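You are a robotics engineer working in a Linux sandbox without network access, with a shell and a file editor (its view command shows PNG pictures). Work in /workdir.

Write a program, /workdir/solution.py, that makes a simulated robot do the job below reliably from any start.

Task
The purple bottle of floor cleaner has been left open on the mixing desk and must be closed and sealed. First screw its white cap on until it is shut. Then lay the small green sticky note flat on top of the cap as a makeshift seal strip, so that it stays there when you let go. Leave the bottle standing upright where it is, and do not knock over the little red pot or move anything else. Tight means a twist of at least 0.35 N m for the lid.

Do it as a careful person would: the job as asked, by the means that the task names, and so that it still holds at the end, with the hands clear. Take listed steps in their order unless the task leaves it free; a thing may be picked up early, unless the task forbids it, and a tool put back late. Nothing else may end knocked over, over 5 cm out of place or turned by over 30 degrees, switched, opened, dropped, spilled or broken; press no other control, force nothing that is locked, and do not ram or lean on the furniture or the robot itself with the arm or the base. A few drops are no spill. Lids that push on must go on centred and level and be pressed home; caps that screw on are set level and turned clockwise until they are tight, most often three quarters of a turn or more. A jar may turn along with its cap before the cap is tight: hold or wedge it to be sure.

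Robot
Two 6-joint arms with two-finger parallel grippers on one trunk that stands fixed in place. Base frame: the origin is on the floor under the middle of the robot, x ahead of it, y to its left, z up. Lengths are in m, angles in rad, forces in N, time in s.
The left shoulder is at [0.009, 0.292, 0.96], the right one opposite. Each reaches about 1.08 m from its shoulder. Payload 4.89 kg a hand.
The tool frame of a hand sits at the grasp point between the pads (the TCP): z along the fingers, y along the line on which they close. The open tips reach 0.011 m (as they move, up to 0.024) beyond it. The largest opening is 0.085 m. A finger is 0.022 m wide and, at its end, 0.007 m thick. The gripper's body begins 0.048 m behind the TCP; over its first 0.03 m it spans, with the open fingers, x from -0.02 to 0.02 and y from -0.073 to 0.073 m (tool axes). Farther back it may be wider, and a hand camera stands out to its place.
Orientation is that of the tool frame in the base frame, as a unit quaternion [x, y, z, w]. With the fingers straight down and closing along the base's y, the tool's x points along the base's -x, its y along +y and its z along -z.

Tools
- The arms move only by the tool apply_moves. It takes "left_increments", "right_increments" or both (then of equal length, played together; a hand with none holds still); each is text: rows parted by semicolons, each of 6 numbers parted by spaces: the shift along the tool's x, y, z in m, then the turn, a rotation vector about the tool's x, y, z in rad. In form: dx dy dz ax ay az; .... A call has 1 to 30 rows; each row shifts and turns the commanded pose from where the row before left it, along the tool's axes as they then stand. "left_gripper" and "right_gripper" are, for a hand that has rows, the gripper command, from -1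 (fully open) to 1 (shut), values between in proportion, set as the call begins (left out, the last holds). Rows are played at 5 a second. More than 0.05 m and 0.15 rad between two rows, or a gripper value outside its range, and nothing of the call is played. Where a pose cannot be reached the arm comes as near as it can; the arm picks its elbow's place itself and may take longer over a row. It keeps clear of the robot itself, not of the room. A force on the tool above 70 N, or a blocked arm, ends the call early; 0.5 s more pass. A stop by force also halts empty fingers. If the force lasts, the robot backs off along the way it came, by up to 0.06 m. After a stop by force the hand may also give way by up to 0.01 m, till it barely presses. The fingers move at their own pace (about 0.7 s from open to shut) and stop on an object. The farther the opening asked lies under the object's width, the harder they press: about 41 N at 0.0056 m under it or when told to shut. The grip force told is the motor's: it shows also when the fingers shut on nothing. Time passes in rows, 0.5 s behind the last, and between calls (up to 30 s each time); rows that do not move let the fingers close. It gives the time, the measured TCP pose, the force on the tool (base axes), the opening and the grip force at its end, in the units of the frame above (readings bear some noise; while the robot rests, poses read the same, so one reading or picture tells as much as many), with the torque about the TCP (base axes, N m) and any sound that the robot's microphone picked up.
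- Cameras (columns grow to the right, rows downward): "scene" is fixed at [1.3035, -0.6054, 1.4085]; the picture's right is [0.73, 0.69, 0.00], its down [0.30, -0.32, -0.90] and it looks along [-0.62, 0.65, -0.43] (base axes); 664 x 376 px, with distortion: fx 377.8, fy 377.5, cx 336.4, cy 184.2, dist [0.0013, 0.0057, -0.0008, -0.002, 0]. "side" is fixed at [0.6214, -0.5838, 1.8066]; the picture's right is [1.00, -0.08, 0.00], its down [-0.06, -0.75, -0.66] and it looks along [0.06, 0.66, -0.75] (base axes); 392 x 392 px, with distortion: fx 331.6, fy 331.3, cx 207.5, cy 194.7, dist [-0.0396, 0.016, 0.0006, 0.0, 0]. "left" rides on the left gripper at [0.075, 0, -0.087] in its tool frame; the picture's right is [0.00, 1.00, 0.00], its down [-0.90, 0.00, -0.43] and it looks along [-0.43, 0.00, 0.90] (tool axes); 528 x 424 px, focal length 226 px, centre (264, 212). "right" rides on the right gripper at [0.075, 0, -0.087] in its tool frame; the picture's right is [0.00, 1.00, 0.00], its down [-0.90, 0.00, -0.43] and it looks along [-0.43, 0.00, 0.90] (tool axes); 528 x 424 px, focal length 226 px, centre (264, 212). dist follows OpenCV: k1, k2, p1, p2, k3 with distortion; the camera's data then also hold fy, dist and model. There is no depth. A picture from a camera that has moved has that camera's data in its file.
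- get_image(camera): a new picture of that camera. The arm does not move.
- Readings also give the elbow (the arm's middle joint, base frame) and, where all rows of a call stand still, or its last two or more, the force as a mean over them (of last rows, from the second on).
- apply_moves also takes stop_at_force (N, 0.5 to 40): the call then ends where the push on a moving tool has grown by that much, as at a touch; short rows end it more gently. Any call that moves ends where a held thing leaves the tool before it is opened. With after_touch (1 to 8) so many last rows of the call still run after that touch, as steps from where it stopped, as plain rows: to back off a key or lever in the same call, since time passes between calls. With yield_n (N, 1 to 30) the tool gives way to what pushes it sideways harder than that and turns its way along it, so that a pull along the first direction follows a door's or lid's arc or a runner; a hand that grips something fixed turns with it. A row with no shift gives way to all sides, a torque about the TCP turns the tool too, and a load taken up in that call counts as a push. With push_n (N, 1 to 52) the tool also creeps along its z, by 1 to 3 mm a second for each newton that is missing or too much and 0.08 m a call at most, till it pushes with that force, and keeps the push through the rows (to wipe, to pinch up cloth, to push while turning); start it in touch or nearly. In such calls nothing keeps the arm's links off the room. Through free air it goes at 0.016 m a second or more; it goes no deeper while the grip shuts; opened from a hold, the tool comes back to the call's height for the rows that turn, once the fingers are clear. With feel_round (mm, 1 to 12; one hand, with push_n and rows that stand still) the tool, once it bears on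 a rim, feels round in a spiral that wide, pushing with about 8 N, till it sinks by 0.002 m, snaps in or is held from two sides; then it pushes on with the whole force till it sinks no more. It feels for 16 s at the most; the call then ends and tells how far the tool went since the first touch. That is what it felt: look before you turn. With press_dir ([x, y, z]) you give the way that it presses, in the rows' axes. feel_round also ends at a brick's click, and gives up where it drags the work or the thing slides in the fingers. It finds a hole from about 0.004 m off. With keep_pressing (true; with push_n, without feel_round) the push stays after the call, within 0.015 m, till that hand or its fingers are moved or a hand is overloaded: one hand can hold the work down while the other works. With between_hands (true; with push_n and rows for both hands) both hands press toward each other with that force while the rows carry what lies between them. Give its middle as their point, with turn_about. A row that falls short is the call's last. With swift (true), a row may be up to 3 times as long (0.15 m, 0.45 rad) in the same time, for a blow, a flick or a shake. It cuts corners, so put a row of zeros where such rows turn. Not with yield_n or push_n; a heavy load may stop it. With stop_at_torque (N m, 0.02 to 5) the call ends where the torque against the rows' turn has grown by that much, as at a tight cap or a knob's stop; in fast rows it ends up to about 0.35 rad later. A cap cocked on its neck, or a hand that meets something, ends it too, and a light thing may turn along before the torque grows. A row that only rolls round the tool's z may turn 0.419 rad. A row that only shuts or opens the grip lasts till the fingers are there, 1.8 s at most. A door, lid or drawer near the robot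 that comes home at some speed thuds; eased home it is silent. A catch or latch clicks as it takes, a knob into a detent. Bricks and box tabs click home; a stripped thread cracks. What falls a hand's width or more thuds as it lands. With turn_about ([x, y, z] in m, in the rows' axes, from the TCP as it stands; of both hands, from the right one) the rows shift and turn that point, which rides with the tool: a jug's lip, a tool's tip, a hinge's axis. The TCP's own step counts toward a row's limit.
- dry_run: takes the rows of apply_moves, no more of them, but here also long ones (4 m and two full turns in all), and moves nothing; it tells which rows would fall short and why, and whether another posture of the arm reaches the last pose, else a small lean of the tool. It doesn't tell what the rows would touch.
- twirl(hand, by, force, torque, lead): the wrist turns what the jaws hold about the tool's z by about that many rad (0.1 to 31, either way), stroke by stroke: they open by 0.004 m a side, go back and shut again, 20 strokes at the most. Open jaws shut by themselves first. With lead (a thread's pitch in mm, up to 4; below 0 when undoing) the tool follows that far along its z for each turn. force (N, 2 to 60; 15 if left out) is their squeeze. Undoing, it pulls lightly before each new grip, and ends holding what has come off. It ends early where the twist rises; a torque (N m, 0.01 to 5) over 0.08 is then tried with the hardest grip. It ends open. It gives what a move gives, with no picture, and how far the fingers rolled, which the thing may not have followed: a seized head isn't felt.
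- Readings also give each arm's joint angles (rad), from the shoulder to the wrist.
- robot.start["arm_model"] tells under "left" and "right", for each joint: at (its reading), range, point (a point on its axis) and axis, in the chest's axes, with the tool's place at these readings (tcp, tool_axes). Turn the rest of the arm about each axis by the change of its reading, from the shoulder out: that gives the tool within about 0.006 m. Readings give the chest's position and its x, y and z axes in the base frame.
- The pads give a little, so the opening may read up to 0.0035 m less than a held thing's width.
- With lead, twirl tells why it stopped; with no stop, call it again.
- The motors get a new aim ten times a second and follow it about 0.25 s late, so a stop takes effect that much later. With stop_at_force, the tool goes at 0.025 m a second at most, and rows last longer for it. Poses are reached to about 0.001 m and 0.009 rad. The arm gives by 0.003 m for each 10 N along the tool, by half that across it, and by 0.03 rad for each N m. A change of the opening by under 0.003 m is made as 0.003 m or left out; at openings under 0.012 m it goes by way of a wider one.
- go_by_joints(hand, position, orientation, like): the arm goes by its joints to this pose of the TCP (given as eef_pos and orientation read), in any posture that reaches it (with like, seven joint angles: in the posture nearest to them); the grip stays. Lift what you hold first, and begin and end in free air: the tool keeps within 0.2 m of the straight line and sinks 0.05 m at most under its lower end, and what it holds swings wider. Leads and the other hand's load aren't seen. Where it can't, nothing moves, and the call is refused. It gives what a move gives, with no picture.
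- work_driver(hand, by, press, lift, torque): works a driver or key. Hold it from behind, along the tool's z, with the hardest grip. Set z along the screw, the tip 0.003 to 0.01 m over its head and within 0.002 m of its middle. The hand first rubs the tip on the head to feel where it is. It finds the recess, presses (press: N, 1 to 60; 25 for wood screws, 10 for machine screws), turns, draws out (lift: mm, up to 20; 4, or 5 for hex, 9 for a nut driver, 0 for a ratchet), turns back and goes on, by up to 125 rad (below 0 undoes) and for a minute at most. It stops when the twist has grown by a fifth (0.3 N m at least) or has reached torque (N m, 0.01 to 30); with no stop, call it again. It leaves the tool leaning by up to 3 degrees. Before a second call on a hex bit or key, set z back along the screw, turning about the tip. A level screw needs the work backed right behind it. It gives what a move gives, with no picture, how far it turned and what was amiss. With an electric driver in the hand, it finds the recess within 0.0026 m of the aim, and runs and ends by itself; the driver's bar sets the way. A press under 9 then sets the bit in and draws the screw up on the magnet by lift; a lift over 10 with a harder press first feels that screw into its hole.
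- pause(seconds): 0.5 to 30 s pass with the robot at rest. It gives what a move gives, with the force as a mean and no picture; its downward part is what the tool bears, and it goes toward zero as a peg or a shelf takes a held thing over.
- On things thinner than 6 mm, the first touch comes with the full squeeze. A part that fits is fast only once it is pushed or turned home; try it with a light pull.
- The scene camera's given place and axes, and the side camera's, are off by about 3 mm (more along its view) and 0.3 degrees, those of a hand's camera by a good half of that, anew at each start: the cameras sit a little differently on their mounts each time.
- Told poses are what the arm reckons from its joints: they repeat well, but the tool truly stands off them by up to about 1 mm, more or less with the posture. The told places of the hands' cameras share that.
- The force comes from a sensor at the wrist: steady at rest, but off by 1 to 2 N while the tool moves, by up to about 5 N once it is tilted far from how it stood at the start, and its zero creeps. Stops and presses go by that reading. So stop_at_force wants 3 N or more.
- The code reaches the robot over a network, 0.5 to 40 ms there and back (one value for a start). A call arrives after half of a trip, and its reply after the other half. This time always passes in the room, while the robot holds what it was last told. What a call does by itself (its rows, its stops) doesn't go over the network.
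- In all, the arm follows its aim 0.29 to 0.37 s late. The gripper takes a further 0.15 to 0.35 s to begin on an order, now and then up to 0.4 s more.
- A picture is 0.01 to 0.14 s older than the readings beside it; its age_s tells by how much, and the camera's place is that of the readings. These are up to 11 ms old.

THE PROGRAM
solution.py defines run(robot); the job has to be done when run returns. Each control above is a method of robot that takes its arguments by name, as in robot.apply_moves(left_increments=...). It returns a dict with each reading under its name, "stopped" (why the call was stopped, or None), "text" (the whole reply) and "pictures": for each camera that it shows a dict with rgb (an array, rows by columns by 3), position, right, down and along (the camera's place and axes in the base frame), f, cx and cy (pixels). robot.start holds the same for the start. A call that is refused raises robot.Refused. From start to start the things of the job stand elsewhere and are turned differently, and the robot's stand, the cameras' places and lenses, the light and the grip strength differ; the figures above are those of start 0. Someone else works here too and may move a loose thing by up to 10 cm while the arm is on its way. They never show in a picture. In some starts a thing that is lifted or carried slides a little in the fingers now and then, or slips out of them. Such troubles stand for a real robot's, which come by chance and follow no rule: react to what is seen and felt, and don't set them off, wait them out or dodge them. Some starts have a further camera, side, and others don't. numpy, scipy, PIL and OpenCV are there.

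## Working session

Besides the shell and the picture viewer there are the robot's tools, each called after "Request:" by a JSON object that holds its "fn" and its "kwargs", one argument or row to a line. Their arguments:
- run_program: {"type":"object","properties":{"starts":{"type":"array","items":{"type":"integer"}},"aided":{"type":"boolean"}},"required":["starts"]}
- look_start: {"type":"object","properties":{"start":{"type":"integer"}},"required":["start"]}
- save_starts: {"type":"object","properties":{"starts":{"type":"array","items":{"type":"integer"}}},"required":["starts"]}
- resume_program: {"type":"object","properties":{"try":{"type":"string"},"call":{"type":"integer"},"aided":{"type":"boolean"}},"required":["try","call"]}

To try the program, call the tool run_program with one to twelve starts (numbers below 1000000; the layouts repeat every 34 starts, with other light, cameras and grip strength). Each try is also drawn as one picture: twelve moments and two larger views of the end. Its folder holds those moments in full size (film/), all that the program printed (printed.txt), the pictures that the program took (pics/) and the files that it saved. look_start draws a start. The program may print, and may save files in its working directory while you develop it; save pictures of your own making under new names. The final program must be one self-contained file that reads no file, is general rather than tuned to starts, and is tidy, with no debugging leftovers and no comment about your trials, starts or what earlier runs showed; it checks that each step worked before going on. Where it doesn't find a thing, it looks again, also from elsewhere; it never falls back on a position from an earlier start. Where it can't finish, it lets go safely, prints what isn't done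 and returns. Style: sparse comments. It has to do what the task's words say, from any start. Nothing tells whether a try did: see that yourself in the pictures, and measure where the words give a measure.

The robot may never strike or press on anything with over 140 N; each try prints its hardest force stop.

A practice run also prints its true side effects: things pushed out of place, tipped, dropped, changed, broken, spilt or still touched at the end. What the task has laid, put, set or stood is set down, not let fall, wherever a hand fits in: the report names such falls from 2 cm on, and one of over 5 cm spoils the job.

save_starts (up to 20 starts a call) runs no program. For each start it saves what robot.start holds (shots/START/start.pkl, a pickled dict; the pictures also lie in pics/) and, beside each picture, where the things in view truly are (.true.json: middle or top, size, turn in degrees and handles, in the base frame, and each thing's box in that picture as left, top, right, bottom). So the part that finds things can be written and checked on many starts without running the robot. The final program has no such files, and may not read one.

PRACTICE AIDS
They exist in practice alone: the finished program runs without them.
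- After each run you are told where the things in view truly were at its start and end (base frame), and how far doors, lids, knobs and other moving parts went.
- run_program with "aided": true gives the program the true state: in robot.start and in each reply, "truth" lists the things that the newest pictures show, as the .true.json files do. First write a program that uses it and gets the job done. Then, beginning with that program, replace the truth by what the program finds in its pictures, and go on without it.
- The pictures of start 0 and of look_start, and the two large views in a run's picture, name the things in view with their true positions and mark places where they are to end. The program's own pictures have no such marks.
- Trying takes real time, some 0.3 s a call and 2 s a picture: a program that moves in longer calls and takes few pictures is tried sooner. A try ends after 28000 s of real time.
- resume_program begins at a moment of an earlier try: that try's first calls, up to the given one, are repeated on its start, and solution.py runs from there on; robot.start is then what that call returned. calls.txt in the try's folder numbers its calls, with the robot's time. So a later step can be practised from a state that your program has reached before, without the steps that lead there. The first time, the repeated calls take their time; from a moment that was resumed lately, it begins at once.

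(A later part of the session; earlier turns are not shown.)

Request:
{"fn": "run_program", "kwargs": {
  "starts": [4,0,2],
  "aided": true
}}

```text
start 4: the program ran to its end; ended at 135 s after 94 calls; force stops 0; side effects: floor cleaner is still touched; floor cleaner/cap is still touched; picture: runs/013_start4/film.png
truly, at the start (base frame, m): cleaner bottle middle [0.805, 0.083, 0.968], turned -6.0 degrees; sticky note middle [0.7, 0.148, 0.894], turned -45.0 degrees; lid middle [0.926, -0.106, 0.853], turned -45.0 degrees
truly, at the end (base frame, m): cleaner bottle middle [0.806, 0.082, 0.968], turned -18.0 degrees; sticky note middle [0.7, 0.148, 0.894], turned -45.0 degrees; lid middle [0.806, 0.082, 1.083], turned 35.0 degrees; earplug pot middle [0.7, 0.148, 0.869], turned -45.0 degrees; controller record button middle [0.91, 0.251, 0.956], slid to -0.0 (shut 0.0, open 0.003); controller play button middle [0.89, 0.27, 0.956], slid to -0.0 (shut 0.0, open 0.003); controller stop button middle [0.87, 0.29, 0.956], slid to -0.0 (shut 0.0, open 0.003); controller rewind button middle [0.85, 0.31, 0.956], slid to -0.0 (shut 0.0, open 0.003); jog wheel middle [0.919, 0.304, 0.986], turned to 0.0 degrees (shut 0.0, open 270.0); master fader middle [0.828, 0.344, 0.965], slid to 0.0422 (shut 0.0, open 0.085); keypad lamp button middle [1.001, 0.169, 0.875], slid to -0.0 (shut 0.0, open 0.003); keypad talk button middle [1.018, 0.181, 0.902], slid to -0.0 (shut 0.0, open 0.003); reverb fader middle [0.798, 0.353, 0.956], slid to 0.0252 (shut 0.0, open 0.085); controller bounce button middle [0.968, 0.313, 1.007], slid to -0.0 (shut 0.0, open 0.003); keypad cue button middle [1.019, 0.143, 0.875], slid to -0.0 (shut 0.0, open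 0.003); keypad dim button middle [1.036, 0.155, 0.902], slid to -0.0 (shut 0.0, open 0.003)
truly, parts that move: controller stop button slides from 0 (shut) to 3 (open) mm: -0 at the start, -0 to -0 on the way, -0 at the end; controller rewind button slides from 0 (shut) to 3 (open) mm: -0 at the start, -0 to -0 on the way, -0 at the end; controller play button slides from 0 (shut) to 3 (open) mm: -0 at the start, -0 to -0 on the way, -0 at the end; master fader slides from 0 (shut) to 85 (open) mm: 42.5 at the start, 42.2 to 42.5 on the way, 42.2 at the end; controller record button slides from 0 (shut) to 3 (open) mm: -0 at the start, -0 to -0 on the way, -0 at the end; reverb fader slides from 0 (shut) to 85 (open) mm: 25.5 at the start, 25.2 to 25.5 on the way, 25.2 at the end; jog wheel turns from 0 (shut) to 270 (open) degrees: 0 at the start, 0 to 0 on the way, 0 at the end; backing fader slides from 0 (shut) to 85 (open) mm: 35.7 at the start, 35.7 to 35.7 on the way, 35.7 at the end
 26.3  
range 36 85
look 27.8 p [ 0.7967 -0.0113  1.1678] e [0.  0.7 0.1] h 84.9 dip 27.9 F [0.3 0.4 1.4] T [-0.11  0.02  0.03] gap 0.0388 26.5  
over 29.5 p [0.8041 0.0759 1.1212] e [-0.3 -0.1  0.4] h 84.9 dip 27.9 F [0.8 0.  1.2] T [-0.1   0.05  0.11] gap 0.0388 27.1  
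down 31.0 p [0.8037 0.0758 1.1156] e [0. 0. 0.] h 84.9 dip 27.8 F [0.7 0.4 1.1] T [-0.11  0.04  0.08] gap 0.0388 26.3 stopped in row 5 (right hand): the force on the tool changed by as muc 
       [([0.804, 0.083, 1.104], 5.0, 0), ([0.805, 0.082, 0.968], -6.0, 0)]
10:0.00/0.11 20:-0.04/0.03 30:-0.03/0.06 40:0.02/0.06 49:0.01/0.10 turn 39.3 p [0.7988 0.0788 1.1124] e [ 0.1 -0.5 -0.2] h 35.7 dip 28.2 F [-1.3 -1.2 -0.4] T [ 0.16 -0.08  0.01] gap 0.0388 26.6  
       [([0.805, 0.083, 1.101], -44.0, 0), ([0.805, 0.082, 0.968], -6.0, 0)]
59:0.05/0.06 69:0.08/0.06 79:0.01/0.06 89:0.01/0.06 98:0.09/0.08 turn 54.3 p [0.7989 0.0783 1.1125] e [ 0.2 -1.   3.1] h 35.8 dip 27.7 F [ 0.7 -0.2  6.1] T [0.19 0.   0.09] gap 0.0392 27.0  
       [([0.804, 0.082, 1.086], -93.0, 0), ([0.805, 0.082, 0.968], -7.0, 0)]
108:-0.01/0.17 118:0.08/0.13 128:0.04/0.12 138:-0.01/0.07 147:0.06/0.08 turn 69.2 p [0.7987 0.0783 1.112 ] e [-0.  -1.   2.5] h 35.8 dip 27.9 F [0.7 0.3 4.1] T [ 0.36 -0.14  0.06] gap 0.0392 26.7  
       [([0.805, 0.082, 1.085], -142.0, 0), ([0.805, 0.082, 0.968], -7.0, 0)]
157:0.03/0.11 167:0.04/0.11 177:0.06/0.07 187:0.06/0.05 196:0.05/0.11 turn 84.3 p [0.7984 0.0777 1.112 ] e [-0.3 -1.6  3. ] h 35.6 dip 28.1 F [-2.7  1.1  5.2] T [ 0.36 -0.09  0.05] gap 0.0392 26.2  
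       [([0.805, 0.082, 1.085], 169.0, 0), ([0.805, 0.082, 0.968], -7.0, 0)]
206:0.11/0.05 216:0.03/0.12 226:0.04/0.05 236:0.03/0.07 245:0.06/0.04 turn 99.5 p [0.7977 0.0773 1.1116] e [-1.  -2.   2.6] h 36.0 dip 28.0 F [-2.2  0.7  4.6] T [0.37 0.09 0.06] gap 0.0392 26.9  
       [([0.805, 0.082, 1.084], 120.0, 0), ([0.805, 0.082, 0.968], -7.0, 0)]
255:0.06/0.00 265:-0.01/-0.02 275:0.11/0.02 285:0.00/0.05 294:0.13/0.02 turn 114.4 p [0.7978 0.0769 1.1111] e [-0.9 -2.4  2.5] h 36.0 dip 28.0 F [-3.4 -0.1  4.5] T [0.38 0.08 0.13] gap 0.0388 25.8  
       [([0.805, 0.082, 1.084], 71.0, 0), ([0.805, 0.082, 0.968], -7.0, 0)]
304:0.29/-0.05 308:0.43/-0.11 312:0.48/-0.15 316:0.54/-0.13 320:0.25/0.00 324:0.45/-0.17 328:0.57/-0.25 332:0.52/-0.29 end 135.3 p [0.7993 0.0754 1.1107] e [-0.2 -2.7  2.6] h 47.7 dip 28.0 F [-1.5 -0.5  4.7] T [0.25 0.07 0.52] gap 0.0392 26.5  
       [([0.806, 0.082, 1.083], 35.0, 0), ([0.806, 0.082, 0.968], -18.0, 0)]

start 0: the program ran to its end; ended at 193 s after 130 calls; force stops 0; side effects: floor cleaner is still touched; floor cleaner/cap is still touched; picture: runs/013_start0/film.png
truly, at the start (base frame, m): cleaner bottle middle [0.987, 0.063, 0.968], turned 92.0 degrees; sticky note middle [0.806, 0.113, 0.894], turned -45.0 degrees; lid middle [1.032, -0.141, 0.853], turned -45.0 degrees
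truly, at the end (base frame, m): cleaner bottle middle [0.988, 0.06, 0.968], turned 108.0 degrees; sticky note middle [0.806, 0.114, 0.894], turned -45.0 degrees; lid middle [0.988, 0.061, 1.084], turned 16.0 degrees; controller record button middle [1.016, 0.216, 0.956], slid to -0.0 (shut 0.0, open 0.003); controller play button middle [0.996, 0.236, 0.956], slid to -0.0 (shut 0.0, open 0.003); controller stop button middle [0.976, 0.255, 0.956], slid to -0.0 (shut 0.0, open 0.003); jog wheel middle [1.025, 0.269, 0.986], turned to 0.0 degrees (shut 0.0, open 270.0); keypad talk button middle [1.124, 0.146, 0.902], slid to -0.0 (shut 0.0, open 0.003); controller rewind button middle [0.956, 0.275, 0.956], slid to -0.0 (shut 0.0, open 0.003); keypad dim button middle [1.142, 0.12, 0.902], slid to -0.0 (shut 0.0, open 0.003); keypad lamp button middle [1.107, 0.134, 0.875], slid to -0.0 (shut 0.0, open 0.003); controller bounce button middle [1.074, 0.279, 1.007], slid to -0.0 (shut 0.0, open 0.003); keypad cue button middle [1.125, 0.108, 0.875], slid to -0.0 (shut 0.0, open 0.003); keypad mono button middle [1.161, 0.094, 0.902], slid to -0.0 (shut 0.0, open 0.003); keypad slate button middle [1.144, 0.082, 0.875], slid to -0.0 (shut 0.0, open 0.003); controller click button middle [1.054, 0.298, 1.007], slid to -0.0 (shut 0.0, open 0.003)
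truly, parts that move: controller play button slides from 0 (shut) to 3 (open) mm: -0 at the start, -0 to -0 on the way, -0 at the end; controller record button slides from 0 (shut) to 3 (open) mm: -0 at the start, -0 to -0 on the way, -0 at the end; controller stop button slides from 0 (shut) to 3 (open) mm: -0 at the start, -0 to -0 on the way, -0 at the end; jog wheel turns from 0 (shut) to 270 (open) degrees: 0 at the start, 0 to 0 on the way, 0 at the end; controller rewind button slides from 0 (shut) to 3 (open) mm: -0 at the start, -0 to -0 on the way, -0 at the end; master fader slides from 0 (shut) to 85 (open) mm: 42.5 at the start, 42.5 to 42.5 on the way, 42.5 at the end; controller click button slides from 0 (shut) to 3 (open) mm: -0 at the start, -0 to -0 on the way, -0 at the end; controller bounce button slides from 0 (shut) to 3 (open) mm: -0 at the start, -0 to -0 on the way, -0 at the end
/-0.05 98:-0.12/-0.02 104:-0.21/-0.04 turn 74.1 p [0.9837 0.0578 1.1119] e [ 3.  -0.4  2.2] h 30.7 dip 27.8 F [ 4.9 -1.7  5.8] T [-0.21 -0.28 -0.21] gap 0.0388 40.9  
       [([0.989, 0.06, 1.086], -128.0, 0), ([0.989, 0.06, 0.968], 107.0, 0)]
114:-0.13/0.01 124:-0.21/-0.01 130:-0.17/-0.01 turn 87.2 p [0.9844 0.0579 1.11  ] e [ 3.7 -0.3  1.1] h 30.8 dip 27.9 F [ 4.7 -1.9  3.7] T [-0.21 -0.29 -0.17] gap 0.0392 40.4  
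       [([0.989, 0.06, 1.086], -153.0, 0), ([0.99, 0.06, 0.968], 107.0, 0)]
140:-0.10/-0.01 150:-0.11/-0.02 156:-0.20/-0.03 turn 100.3 p [0.9848 0.0588 1.1077] e [4.1 0.6 0.7] h 30.5 dip 27.7 F [ 5.4 -1.9  5.2] T [-0.31 -0.19 -0.2 ] gap 0.0392 40.1  
       [([0.989, 0.061, 1.085], -179.0, 0), ([0.989, 0.06, 0.968], 107.0, 0)]
166:-0.10/-0.02 176:-0.16/0.00 182:-0.25/0.04 turn 113.8 p [0.9846 0.059  1.1056] e [3.9 0.8 0.9] h 31.0 dip 27.6 F [ 6.5 -1.6  7. ] T [-0.32 -0.09 -0.25] gap 0.0392 41.3  
       [([0.988, 0.061, 1.085], 155.0, 0), ([0.989, 0.06, 0.968], 108.0, 0)]
192:-0.17/0.01 202:-0.15/-0.04 208:-0.19/0.06 turn 126.9 p [0.9853 0.0595 1.1033] e [4.6 1.3 0.7] h 30.8 dip 27.7 F [ 6.9 -2.7  6.6] T [-0.32 -0.07 -0.19] gap 0.0388 40.3  
       [([0.988, 0.061, 1.085], 130.0, 1), ([0.989, 0.061, 0.968], 108.0, 0)]
218:-0.10/-0.04 228:-0.16/-0.04 234:-0.09/-0.02 turn 140.4 p [0.9861 0.06   1.1002] e [ 5.4  1.8 -0.1] h 30.7 dip 27.9 F [ 7.1 -3.   4.5] T [-0.24 -0.23 -0.09] gap 0.0392 40.5  
       [([0.988, 0.061, 1.085], 104.0, 0), ([0.989, 0.061, 0.968], 108.0, 0)]
244:-0.09/-0.03 254:-0.11/-0.07 260:-0.16/-0.03 turn 154.2 p [0.9862 0.0607 1.0964] e [ 5.5  2.5 -0.8] h 30.7 dip 27.8 F [ 6.  -3.7  4.2] T [-0.4   0.   -0.16] gap 0.0388 40.4  
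       [([0.988, 0.061, 1.084], 78.0, 1), ([0.989, 0.061, 0.968], 108.0, 0)]
270:-0.16/0.06 280:-0.04/-0.03 286:-0.07/-0.04 turn 167.9 p [0.9863 0.0609 1.093 ] e [ 5.6  2.7 -0.4] h 30.8 dip 27.7 F [ 8.3 -3.8  5.5] T [-0.32 -0.09 -0.07] gap 0.0388 40.1  
       [([0.988, 0.061, 1.084], 52.0, 1), ([0.989, 0.061, 0.968], 108.0, 1)]
296:-0.05/-0.03 306:0.08/-0.23 312:0.21/-0.41 turn 181.2 p [0.9866 0.0609 1.0894] e [ 5.9  2.7 -0.6] h 31.4 dip 27.8 F [ 7.9 -4.1  5.1] T [-0.57 -0.31  0.21] gap 0.0388 40.8  
       [([0.988, 0.061, 1.084], 27.0, 0), ([0.988, 0.061, 0.968], 108.0, 0)]
322:0.46/-0.51 326:1.44/-2.30 end 193.2 p [0.9874 0.0601 1.0858] e [ 5.5  3.1 -0.6] h 43.7 dip 27.7 F [17.8 -6.2 11.4] T [0.56 1.7  1.44] gap 0.0388 40.5  
       [([0.988, 0.061, 1.084], 16.0, 0), ([0.988, 0.06, 0.968], 108.0, 0)]

start 2: the program ran to its end; ended at 330 s after 213 calls; force stops 0; side effects: floor cleaner is still touched; picture: runs/013_start2/film.png
truly, at the start (base frame, m): cleaner bottle middle [1.015, 0.039, 0.968], turned 40.0 degrees; sticky note middle [0.806, 0.113, 0.894], turned -45.0 degrees; lid middle [1.032, -0.141, 0.853], turned -45.0 degrees
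truly, at the end (base frame, m): cleaner bottle middle [1.006, 0.047, 0.968], turned 67.0 degrees; sticky note middle [0.806, 0.114, 0.894], turned -45.0 degrees; lid middle [1.012, -0.151, 0.853], turned -48.0 degrees; controller record button middle [1.016, 0.216, 0.956], slid to -0.0 (shut 0.0, open 0.003); controller play button middle [0.996, 0.236, 0.956], slid to -0.0 (shut 0.0, open 0.003); keypad talk button middle [1.124, 0.146, 0.902], slid to -0.0 (shut 0.0, open 0.003); keypad dim button middle [1.142, 0.12, 0.902], slid to -0.0 (shut 0.0, open 0.003); keypad mono button middle [1.161, 0.094, 0.902], slid to -0.0 (shut 0.0, open 0.003); keypad lamp button middle [1.107, 0.134, 0.875], slid to -0.0 (shut 0.0, open 0.003); keypad cue button middle [1.125, 0.108, 0.875], slid to -0.0 (shut 0.0, open 0.003); jog wheel middle [1.025, 0.269, 0.986], turned to 0.0 degrees (shut 0.0, open 270.0); controller stop button middle [0.976, 0.255, 0.956], slid to -0.0 (shut 0.0, open 0.003); keypad slate button middle [1.144, 0.082, 0.875], slid to -0.0 (shut 0.0, open 0.003); keypad sub button middle [1.179, 0.068, 0.902], slid to -0.0 (shut 0.0, open 0.003); controller bounce button middle [1.074, 0.279, 1.007], slid to -0.0 (shut 0.0, open 0.003); keypad mute button middle [1.162, 0.056, 0.875], slid to -0.0 (shut 0.0, open 0.003)
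truly, parts that move: controller record button slides from 0 (shut) to 3 (open) mm: -0 at the start, -0 to -0 on the way, -0 at the end; controller play button slides from 0 (shut) to 3 (open) mm: -0 at the start, -0 to -0 on the way, -0 at the end; jog wheel turns from 0 (shut) to 270 (open) degrees: 0 at the start, 0 to 0 on the way, 0 at the end; controller stop button slides from 0 (shut) to 3 (open) mm: -0 at the start, -0 to -0 on the way, -0 at the end; controller rewind button slides from 0 (shut) to 3 (open) mm: -0 at the start, -0 to -0 on the way, -0 at the end; controller bounce button slides from 0 (shut) to 3 (open) mm: -0 at the start, -0 to -0 on the way, -0 at the end; controller click button slides from 0 (shut) to 3 (open) mm: -0 at the start, -0 to -0 on the way, -0 at the end; controller loop button slides from 0 (shut) to 3 (open) mm: -0 at the start, -0 to -0 on the way, -0 at the end
 0.2 2.9] h 29.8 dip 27.4 F [1.8 1.9 2.9] T [-0.03  0.06 -0.01] gap 0.0 19.1  
       [([1.012, -0.151, 0.853], -48.0, 0), ([1.006, 0.047, 0.968], 67.0, 0)]
199:0.12/-0.09 209:-0.01/-0.02 210:0.05/-0.06 turn 230.3 p [1.0071 0.0367 1.1131] e [0.6 0.6 3. ] h 30.0 dip 27.5 F [1.3 1.4 4.1] T [-0.03  0.11  0.05] gap 0.0 19.4  
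       [([1.012, -0.151, 0.853], -48.0, 0), ([1.006, 0.047, 0.968], 67.0, 0)]
220:0.09/-0.08 225:0.07/-0.07 turn 240.9 p [1.008  0.0363 1.1131] e [1.5 0.2 3. ] h 30.0 dip 27.3 F [1.3 1.  3.5] T [-0.02  0.11  0.07] gap 0.0 23.5  
       [([1.012, -0.151, 0.853], -48.0, 0), ([1.006, 0.047, 0.968], 67.0, 0)]
235:0.05/-0.15 240:0.05/-0.11 turn 251.4 p [1.0084 0.0361 1.1131] e [1.9 0.  3. ] h 29.7 dip 27.5 F [2.3 1.9 4. ] T [-0.03  0.13  0.05] gap 0.0 23.1  
       [([1.012, -0.151, 0.853], -48.0, 0), ([1.006, 0.047, 0.968], 67.0, 0)]
244:0.14/-0.11 254:0.06/-0.13 255:0.02/-0.26 turn 263.6 p [1.0088 0.0357 1.1132] e [ 2.3 -0.4  3.1] h 29.9 dip 27.6 F [1.5 1.3 3.6] T [-0.03  0.07  0.02] gap 0.0 22.9  
       [([1.012, -0.151, 0.853], -48.0, 0), ([1.006, 0.047, 0.968], 67.0, 0)]
265:0.00/-0.12 270:0.03/-0.06 turn 274.3 p [1.0094 0.0361 1.113 ] e [2.9 0.  2.8] h 30.2 dip 27.5 F [1.1 1.  4.3] T [-0.01  0.1   0.03] gap 0.0 20.6  
       [([1.012, -0.151, 0.853], -48.0, 0), ([1.006, 0.047, 0.968], 67.0, 0)]
280:0.07/-0.09 285:0.04/-0.15 turn 285.0 p [1.0096 0.0356 1.113 ] e [ 3.1 -0.5  3. ] h 30.0 dip 27.3 F [0.6 0.9 4.1] T [-0.01  0.07  0.04] gap 0.0 19.4  
       [([1.012, -0.151, 0.853], -48.0, 0), ([1.006, 0.047, 0.968], 67.0, 0)]
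295:0.05/0.02 300:0.04/-0.25 turn 295.7 p [1.0099 0.036  1.1129] e [ 3.4 -0.1  2.9] h 30.3 dip 27.5 F [1.  1.1 3.6] T [0.   0.08 0.04] gap 0.0 23.4  
       [([1.012, -0.151, 0.853], -48.0, 0), ([1.006, 0.047, 0.968], 67.0, 0)]
304:0.09/-0.13 314:0.04/-0.06 315:0.02/-0.10 turn 307.4 p [1.0104 0.0355 1.1131] e [ 3.9 -0.6  3.2] h 30.0 dip 27.3 F [2.6 1.4 4.1] T [0.02 0.03 0.02] gap 0.0 22.8  
       [([1.012, -0.151, 0.853], -48.0, 0), ([1.006, 0.047, 0.968], 67.0, 0)]
319:0.10/-0.05 329:0.03/-0.11 330:0.03/-0.05 turn 320.4 p [1.0103 0.0349 1.113 ] e [ 3.8 -1.2  2.9] h 30.2 dip 27.6 F [2.5 1.6 3.1] T [0.01 0.04 0.03] gap 0.0 23.0  
       [([1.012, -0.151, 0.853], -48.0, 0), ([1.006, 0.047, 0.968], 67.0, 0)]
340:0.07/-0.09 end 329.6 p [1.0116 0.0345 1.1133] e [ 4.8 -0.9  3.3] h 35.3 dip 27.8 F [3.2 1.1 2.2] T [-0.01  0.1   0.07] gap 0.0 21.1  
       [([1.012, -0.151, 0.853], -48.0, 0), ([1.006, 0.047, 0.968], 67.0, 0)]
```

```bash
cd /workdir; ls; cat kin.py arm.py e5.py
```

```text
arm.py
crop.py
e1.py
e2.py
e3.py
e4.py
e5.py
kin.py
mont.py
pics
prof.py
reach.py
reach2.py
reach3.py
runs
sheet.py
shots
solution.py
start0
tab.py
v
zoom.py
import numpy as np
from scipy.spatial.transform import Rotation as Rot
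UP = np.array([0., 0., 1.])
def unit(v):
    v = np.asarray(v, float); return v / np.linalg.norm(v)
def cross(a, b):
    return np.array([a[1]*b[2]-a[2]*b[1], a[2]*b[0]-a[0]*b[2], a[0]*b[1]-a[1]*b[0]])
def turn(axis, angle):
    x, y, z = axis
    k = np.array([[0, -z, y], [z, 0, -x], [-y, x, 0]])
    return np.eye(3) + np.sin(angle) * k + (1 - np.cos(angle)) * k @ k
def angle_about(axis, a, b):
    return np.arctan2(axis @ cross(a, b), a @ b - (a @ axis) * (b @ axis))
class Kin:
    def __init__(self, start, side):
        m = start['arm_model'][side]
        C = np.array(start['chest axes']).T; o = np.array(start['chest position'])
        k = [0, 1, 3, 4, 5, 6]
        self.q0 = np.array(m['at'])[k]; self.lim = np.array(m['range'])[k]
        self.pt = np.array(m['point'])[k] @ C.T + o
        self.ax = np.array([unit(a) for a in np.array(m['axis'])[k] @ C.T])
        self.p0 = C @ m['tcp'] + o
        self.R0 = Rot.from_matrix(C @ np.array(m['tool_axes']).T).as_matrix()
        z, n = self.R0[:, 2], self.ax[1]
        self.tool = (self.p0 - self.pt[4]) @ z
        w2 = self.p0 - self.tool * z
        self.wrist = (w2 - self.pt[4]) @ self.ax[4]
        self.offset = (w2 - self.pt[0]) @ n
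        flat = lambda v: v - (v @ n) * n
        self.upper, self.fore = flat(self.pt[2] - self.pt[1]), flat(self.pt[3] - self.pt[2])
    def chain(self, q):
        R, t, pts = np.eye(3), np.zeros(3), []
        for a, p, d in zip(self.ax, self.pt, q - self.q0):
            pts.append(R @ p + t)
            r = turn(a, d)
            t = t + R @ (p - r @ p); R = R @ r
        return R @ self.p0 + t, R @ self.R0, np.array(pts)
    def solve(self, p, R, flip):
        z = R[:, 2]; w2 = p - self.tool * z; v = w2 - self.pt[0]
        r = np.hypot(v[0], v[1])
        if r < abs(self.offset) + 0.05: return None
        h = np.arctan2(v[1], v[0]) + np.arccos(self.offset / r)
        n = np.array([np.cos(h), np.sin(h), 0.])
        d = np.zeros(6)
        d[0] = angle_about(self.ax[0], self.ax[1], n)
        R1 = turn(self.ax[0], d[0])
        c = cross(n, z)
        if np.linalg.norm(c) < 1e-3: return None
        a5 = unit(c) * np.sign(cross(self.ax[1], self.R0[:, 2]) @ self.ax[4]) * (-1 if flip else 1)
        n0 = self.ax[1]
        w1 = R1.T @ (w2 - self.wrist * a5 - self.pt[0]); w1 -= (w1 @ n0) * n0
        l1, l2 = np.linalg.norm(self.upper), np.linalg.norm(self.fore)
        c = (w1 @ w1 - l1**2 - l2**2) / (2 * l1 * l2)
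        if abs(c) > 1: return None
        d[2] = np.arccos(c) - angle_about(n0, self.upper, self.fore)
        d[1] = angle_about(n0, self.upper + turn(n0, d[2]) @ self.fore, w1)
        R3 = R1 @ turn(n0, d[1] + d[2])
        d[3] = angle_about(self.ax[3], self.ax[4], R3.T @ a5)
        R4 = R3 @ turn(self.ax[3], d[3])
        d[4] = angle_about(self.ax[4], self.R0[:, 2], R4.T @ z)
        R5 = R4 @ turn(self.ax[4], d[4])
        d[5] = angle_about(self.ax[5], self.R0[:, 0], R5.T @ R[:, 0])
        mid = self.lim.mean(1)
        q = (self.q0 + d - mid + np.pi) % (2 * np.pi) - np.pi + mid
        return q if np.all((q > self.lim[:, 0]) & (q < self.lim[:, 1])) else None
def aim(heading, dip, roll=0.):
    """tool z at heading, dip below level; roll 0: jaws close level, camera on top"""
    z = np.array([np.cos(heading)*np.cos(dip), np.sin(heading)*np.cos(dip), -np.sin(dip)])
    y = np.array([np.sin(heading), -np.cos(heading), 0.])
    return np.column_stack([cross(y, z), y, z]) @ turn(UP, roll)
import time, pickle, cv2
class Arm:
    def __init__(self, robot, side):
        self.robot, self.side, self.kin = robot, side, Kin(robot.start, side)
        self.read(robot.start); self.cp, self.cR = self.p, self.R
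    def read(self, r):
        s = self.side; self.last = r
        self.p = np.array(r[s + '_eef_pos']); self.R = Rot.from_quat(r[s + '_orientation']).as_matrix()
        self.F = np.array(r.get(s + '_mean force', r[s + '_ft_force'])); self.T = np.array(r[s + '_ft_torque'])
        self.gap = r[s + '_finger_gap']; self.q = np.array(r[s + '_joint angles'])[[0, 1, 3, 4, 5, 6]]
        return r
    def play(self, poses, grip=None, **kw):
        if grip is not None: kw[self.side + '_gripper'] = float(grip)
        for i in range(0, len(poses), 30):
            rows, p, R = [], self.cp, self.cR
            for p1, R1 in poses[i:i + 30]:
                rows.append(np.r_[R.T @ (p1 - p), Rot.from_matrix(R.T @ R1).as_rotvec()]); p, R = p1, R1
            kw[self.side + '_increments'] = '; '.join(' '.join('%.6f' % v for v in r) for r in rows)
            r = self.read(self.robot.apply_moves(**kw))
            if r['stopped'] or any('out of reach' in k for k in r):
                self.cp, self.cR = self.p, self.R
                return False
            self.cp, self.cR = p, R
        return True
    def path(self, p, R=None, step=0.04, rot=0.12):
        R = self.cR if R is None else R
        w = Rot.from_matrix(self.cR.T @ R).as_rotvec()
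        n = int(max(1, np.ceil(np.linalg.norm(p - self.cp) / step), np.ceil(np.linalg.norm(w) / rot)))
        return [(self.cp + (p - self.cp) * i / n, self.cR @ Rot.from_rotvec(w * i / n).as_matrix()) for i in range(1, n + 1)]
    def line(self, p, R=None, step=0.04, rot=0.12, rest=0, **kw):
        P = self.path(p, R, step, rot)
        return self.play(P + P[-1:] * rest, **kw)
    def grip(self, g): return self.play([(self.cp, self.cR)], grip=g)
    def swing(self, c, axis, angle, n, shift=np.zeros(3), rest=0, **kw):
        P = [(c + turn(axis, angle * i / n) @ (self.cp - c) + shift * i / n, turn(axis, angle * i / n) @ self.cR) for i in range(1, n + 1)]
        return self.play(P + P[-1:] * rest, **kw)
    def joints(self, p, R, flip):
        q = self.kin.solve(p, R, flip)
        self.read(self.robot.go_by_joints(hand=self.side, position=[float(v) for v in p], orientation=[float(v) for v in Rot.from_matrix(R).as_quat()], like=[float(v) for v in np.insert(q, 2, 0)]))
        self.cp, self.cR = p, R
def tr(r, name):
    for t in r['truth']:
        if t['name'] == name: return t
def state(robot, names=('lid','cleaner bottle'), cam='side'):
    r = robot.get_image(camera=cam)
    o = [t and (t['centre'], t['yaw'], t['tilt']) for t in [tr(r,n) for n in names]]
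    print('      ', o); return o
Arm.show = lambda s, tag: print(tag, s.last['time_s'], 'p', s.p, 'e', ((s.p-s.cp)*1000).round(1), 'h %.1f dip %.1f' % (np.degrees(np.arctan2(s.R[1,2], s.R[0,2])), np.degrees(np.arcsin(-s.R[2,2]))), 'F', s.F, 'T', s.T, 'gap', s.gap, s.last[s.side+'_gripper_force'], (s.last['stopped'] or '')[:70], {k: v for k, v in s.last.items() if k not in s.robot.start and k != 'truth' and 'allow' not in k and 'mean' not in k and 'stopped' not in k} or '')
np.set_printoptions(precision=4, suppress=True)
D = np.radians
def run(robot):
    A = Arm(robot, 'right'); L = Arm(robot, 'left')
    cap = np.array(tr(robot.start, 'lid')['centre']); bot = np.array(tr(robot.start, 'cleaner bottle')['centre'])
    rim = bot + UP * 0.109
    hl = np.arctan2(rim[1] - 0.42, rim[0] - 0.06) - D(12)
    R = aim(hl, D(18), np.pi); z = R[:, 2]
    p = rim - UP * 0.033 - 0.008 * z
    L.line(p - 0.11 * z + UP * 0.12, R); L.line(p - 0.11 * z, R); L.show('pre')
    robot.get_image(camera='left')
    L.line(p, R, step=0.01, stop_at_force=5); L.show('at')
    L.grip(1); L.show('hold'); state(robot)
    dip = D(28)
    R = aim(D(35), dip); z = R[:, 2]
    p = cap + UP * 0.007 - 0.008 * z
    A.line(p - 0.12 * z + UP * 0.05, R); A.line(p - 0.06 * z, R); A.line(p, R, step=0.015); A.grip(1); A.show('grip')
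    A.line(p + UP * 0.05, R, step=0.02)
    A.line(A.cp - z * 0.05 + UP * 0.25)
    hs = [h for h in range(20, 86) if (lambda q: q is not None and q[2] > 0.25 and 0 < q[5] < 3.03)(A.kin.solve(rim + UP * 0.03 - 0.008 * aim(D(h), dip)[:, 2], aim(D(h), dip), False))]
    h1, h0 = hs[0], hs[-1]; print('range', h1, h0)
    R = aim(D(h0), dip); z = R[:, 2]
    pb = rim + UP * 0.04 - 0.008 * z
    A.line(pb - 0.10 * z, R); A.show('look')
    robot.get_image(camera='right')
    A.line(pb, R, step=0.02); A.show('over')
    A.line(pb - UP * 0.035, R, step=0.003, stop_at_force=5); A.show('down'); state(robot)
    seat = A.p[2]; c = rim
    total = 0
    for k in range(25):
        A.line(A.cp - UP * 0.003); h = h0
        while h > h1:
            d = min(h - h1, 10 if A.T[2] < 0.15 else 4); h -= d; total += d
            A.swing(c, UP, -D(d), 3, rest=1)
            print('%d:%.2f/%.2f' % (total, A.T[2], A.last['left_ft_torque'][2]), end=' ')
            if A.T[2] > 0.8 or total > 330: A.show('end'); state(robot); robot.get_image(camera='scene'); return
        A.show('turn'); state(robot)
        A.line(np.r_[A.cp[:2], A.p[2]]); A.grip(-0.25)
        A.swing(c, UP, D(h0 - h1), 9); A.grip(1)
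```

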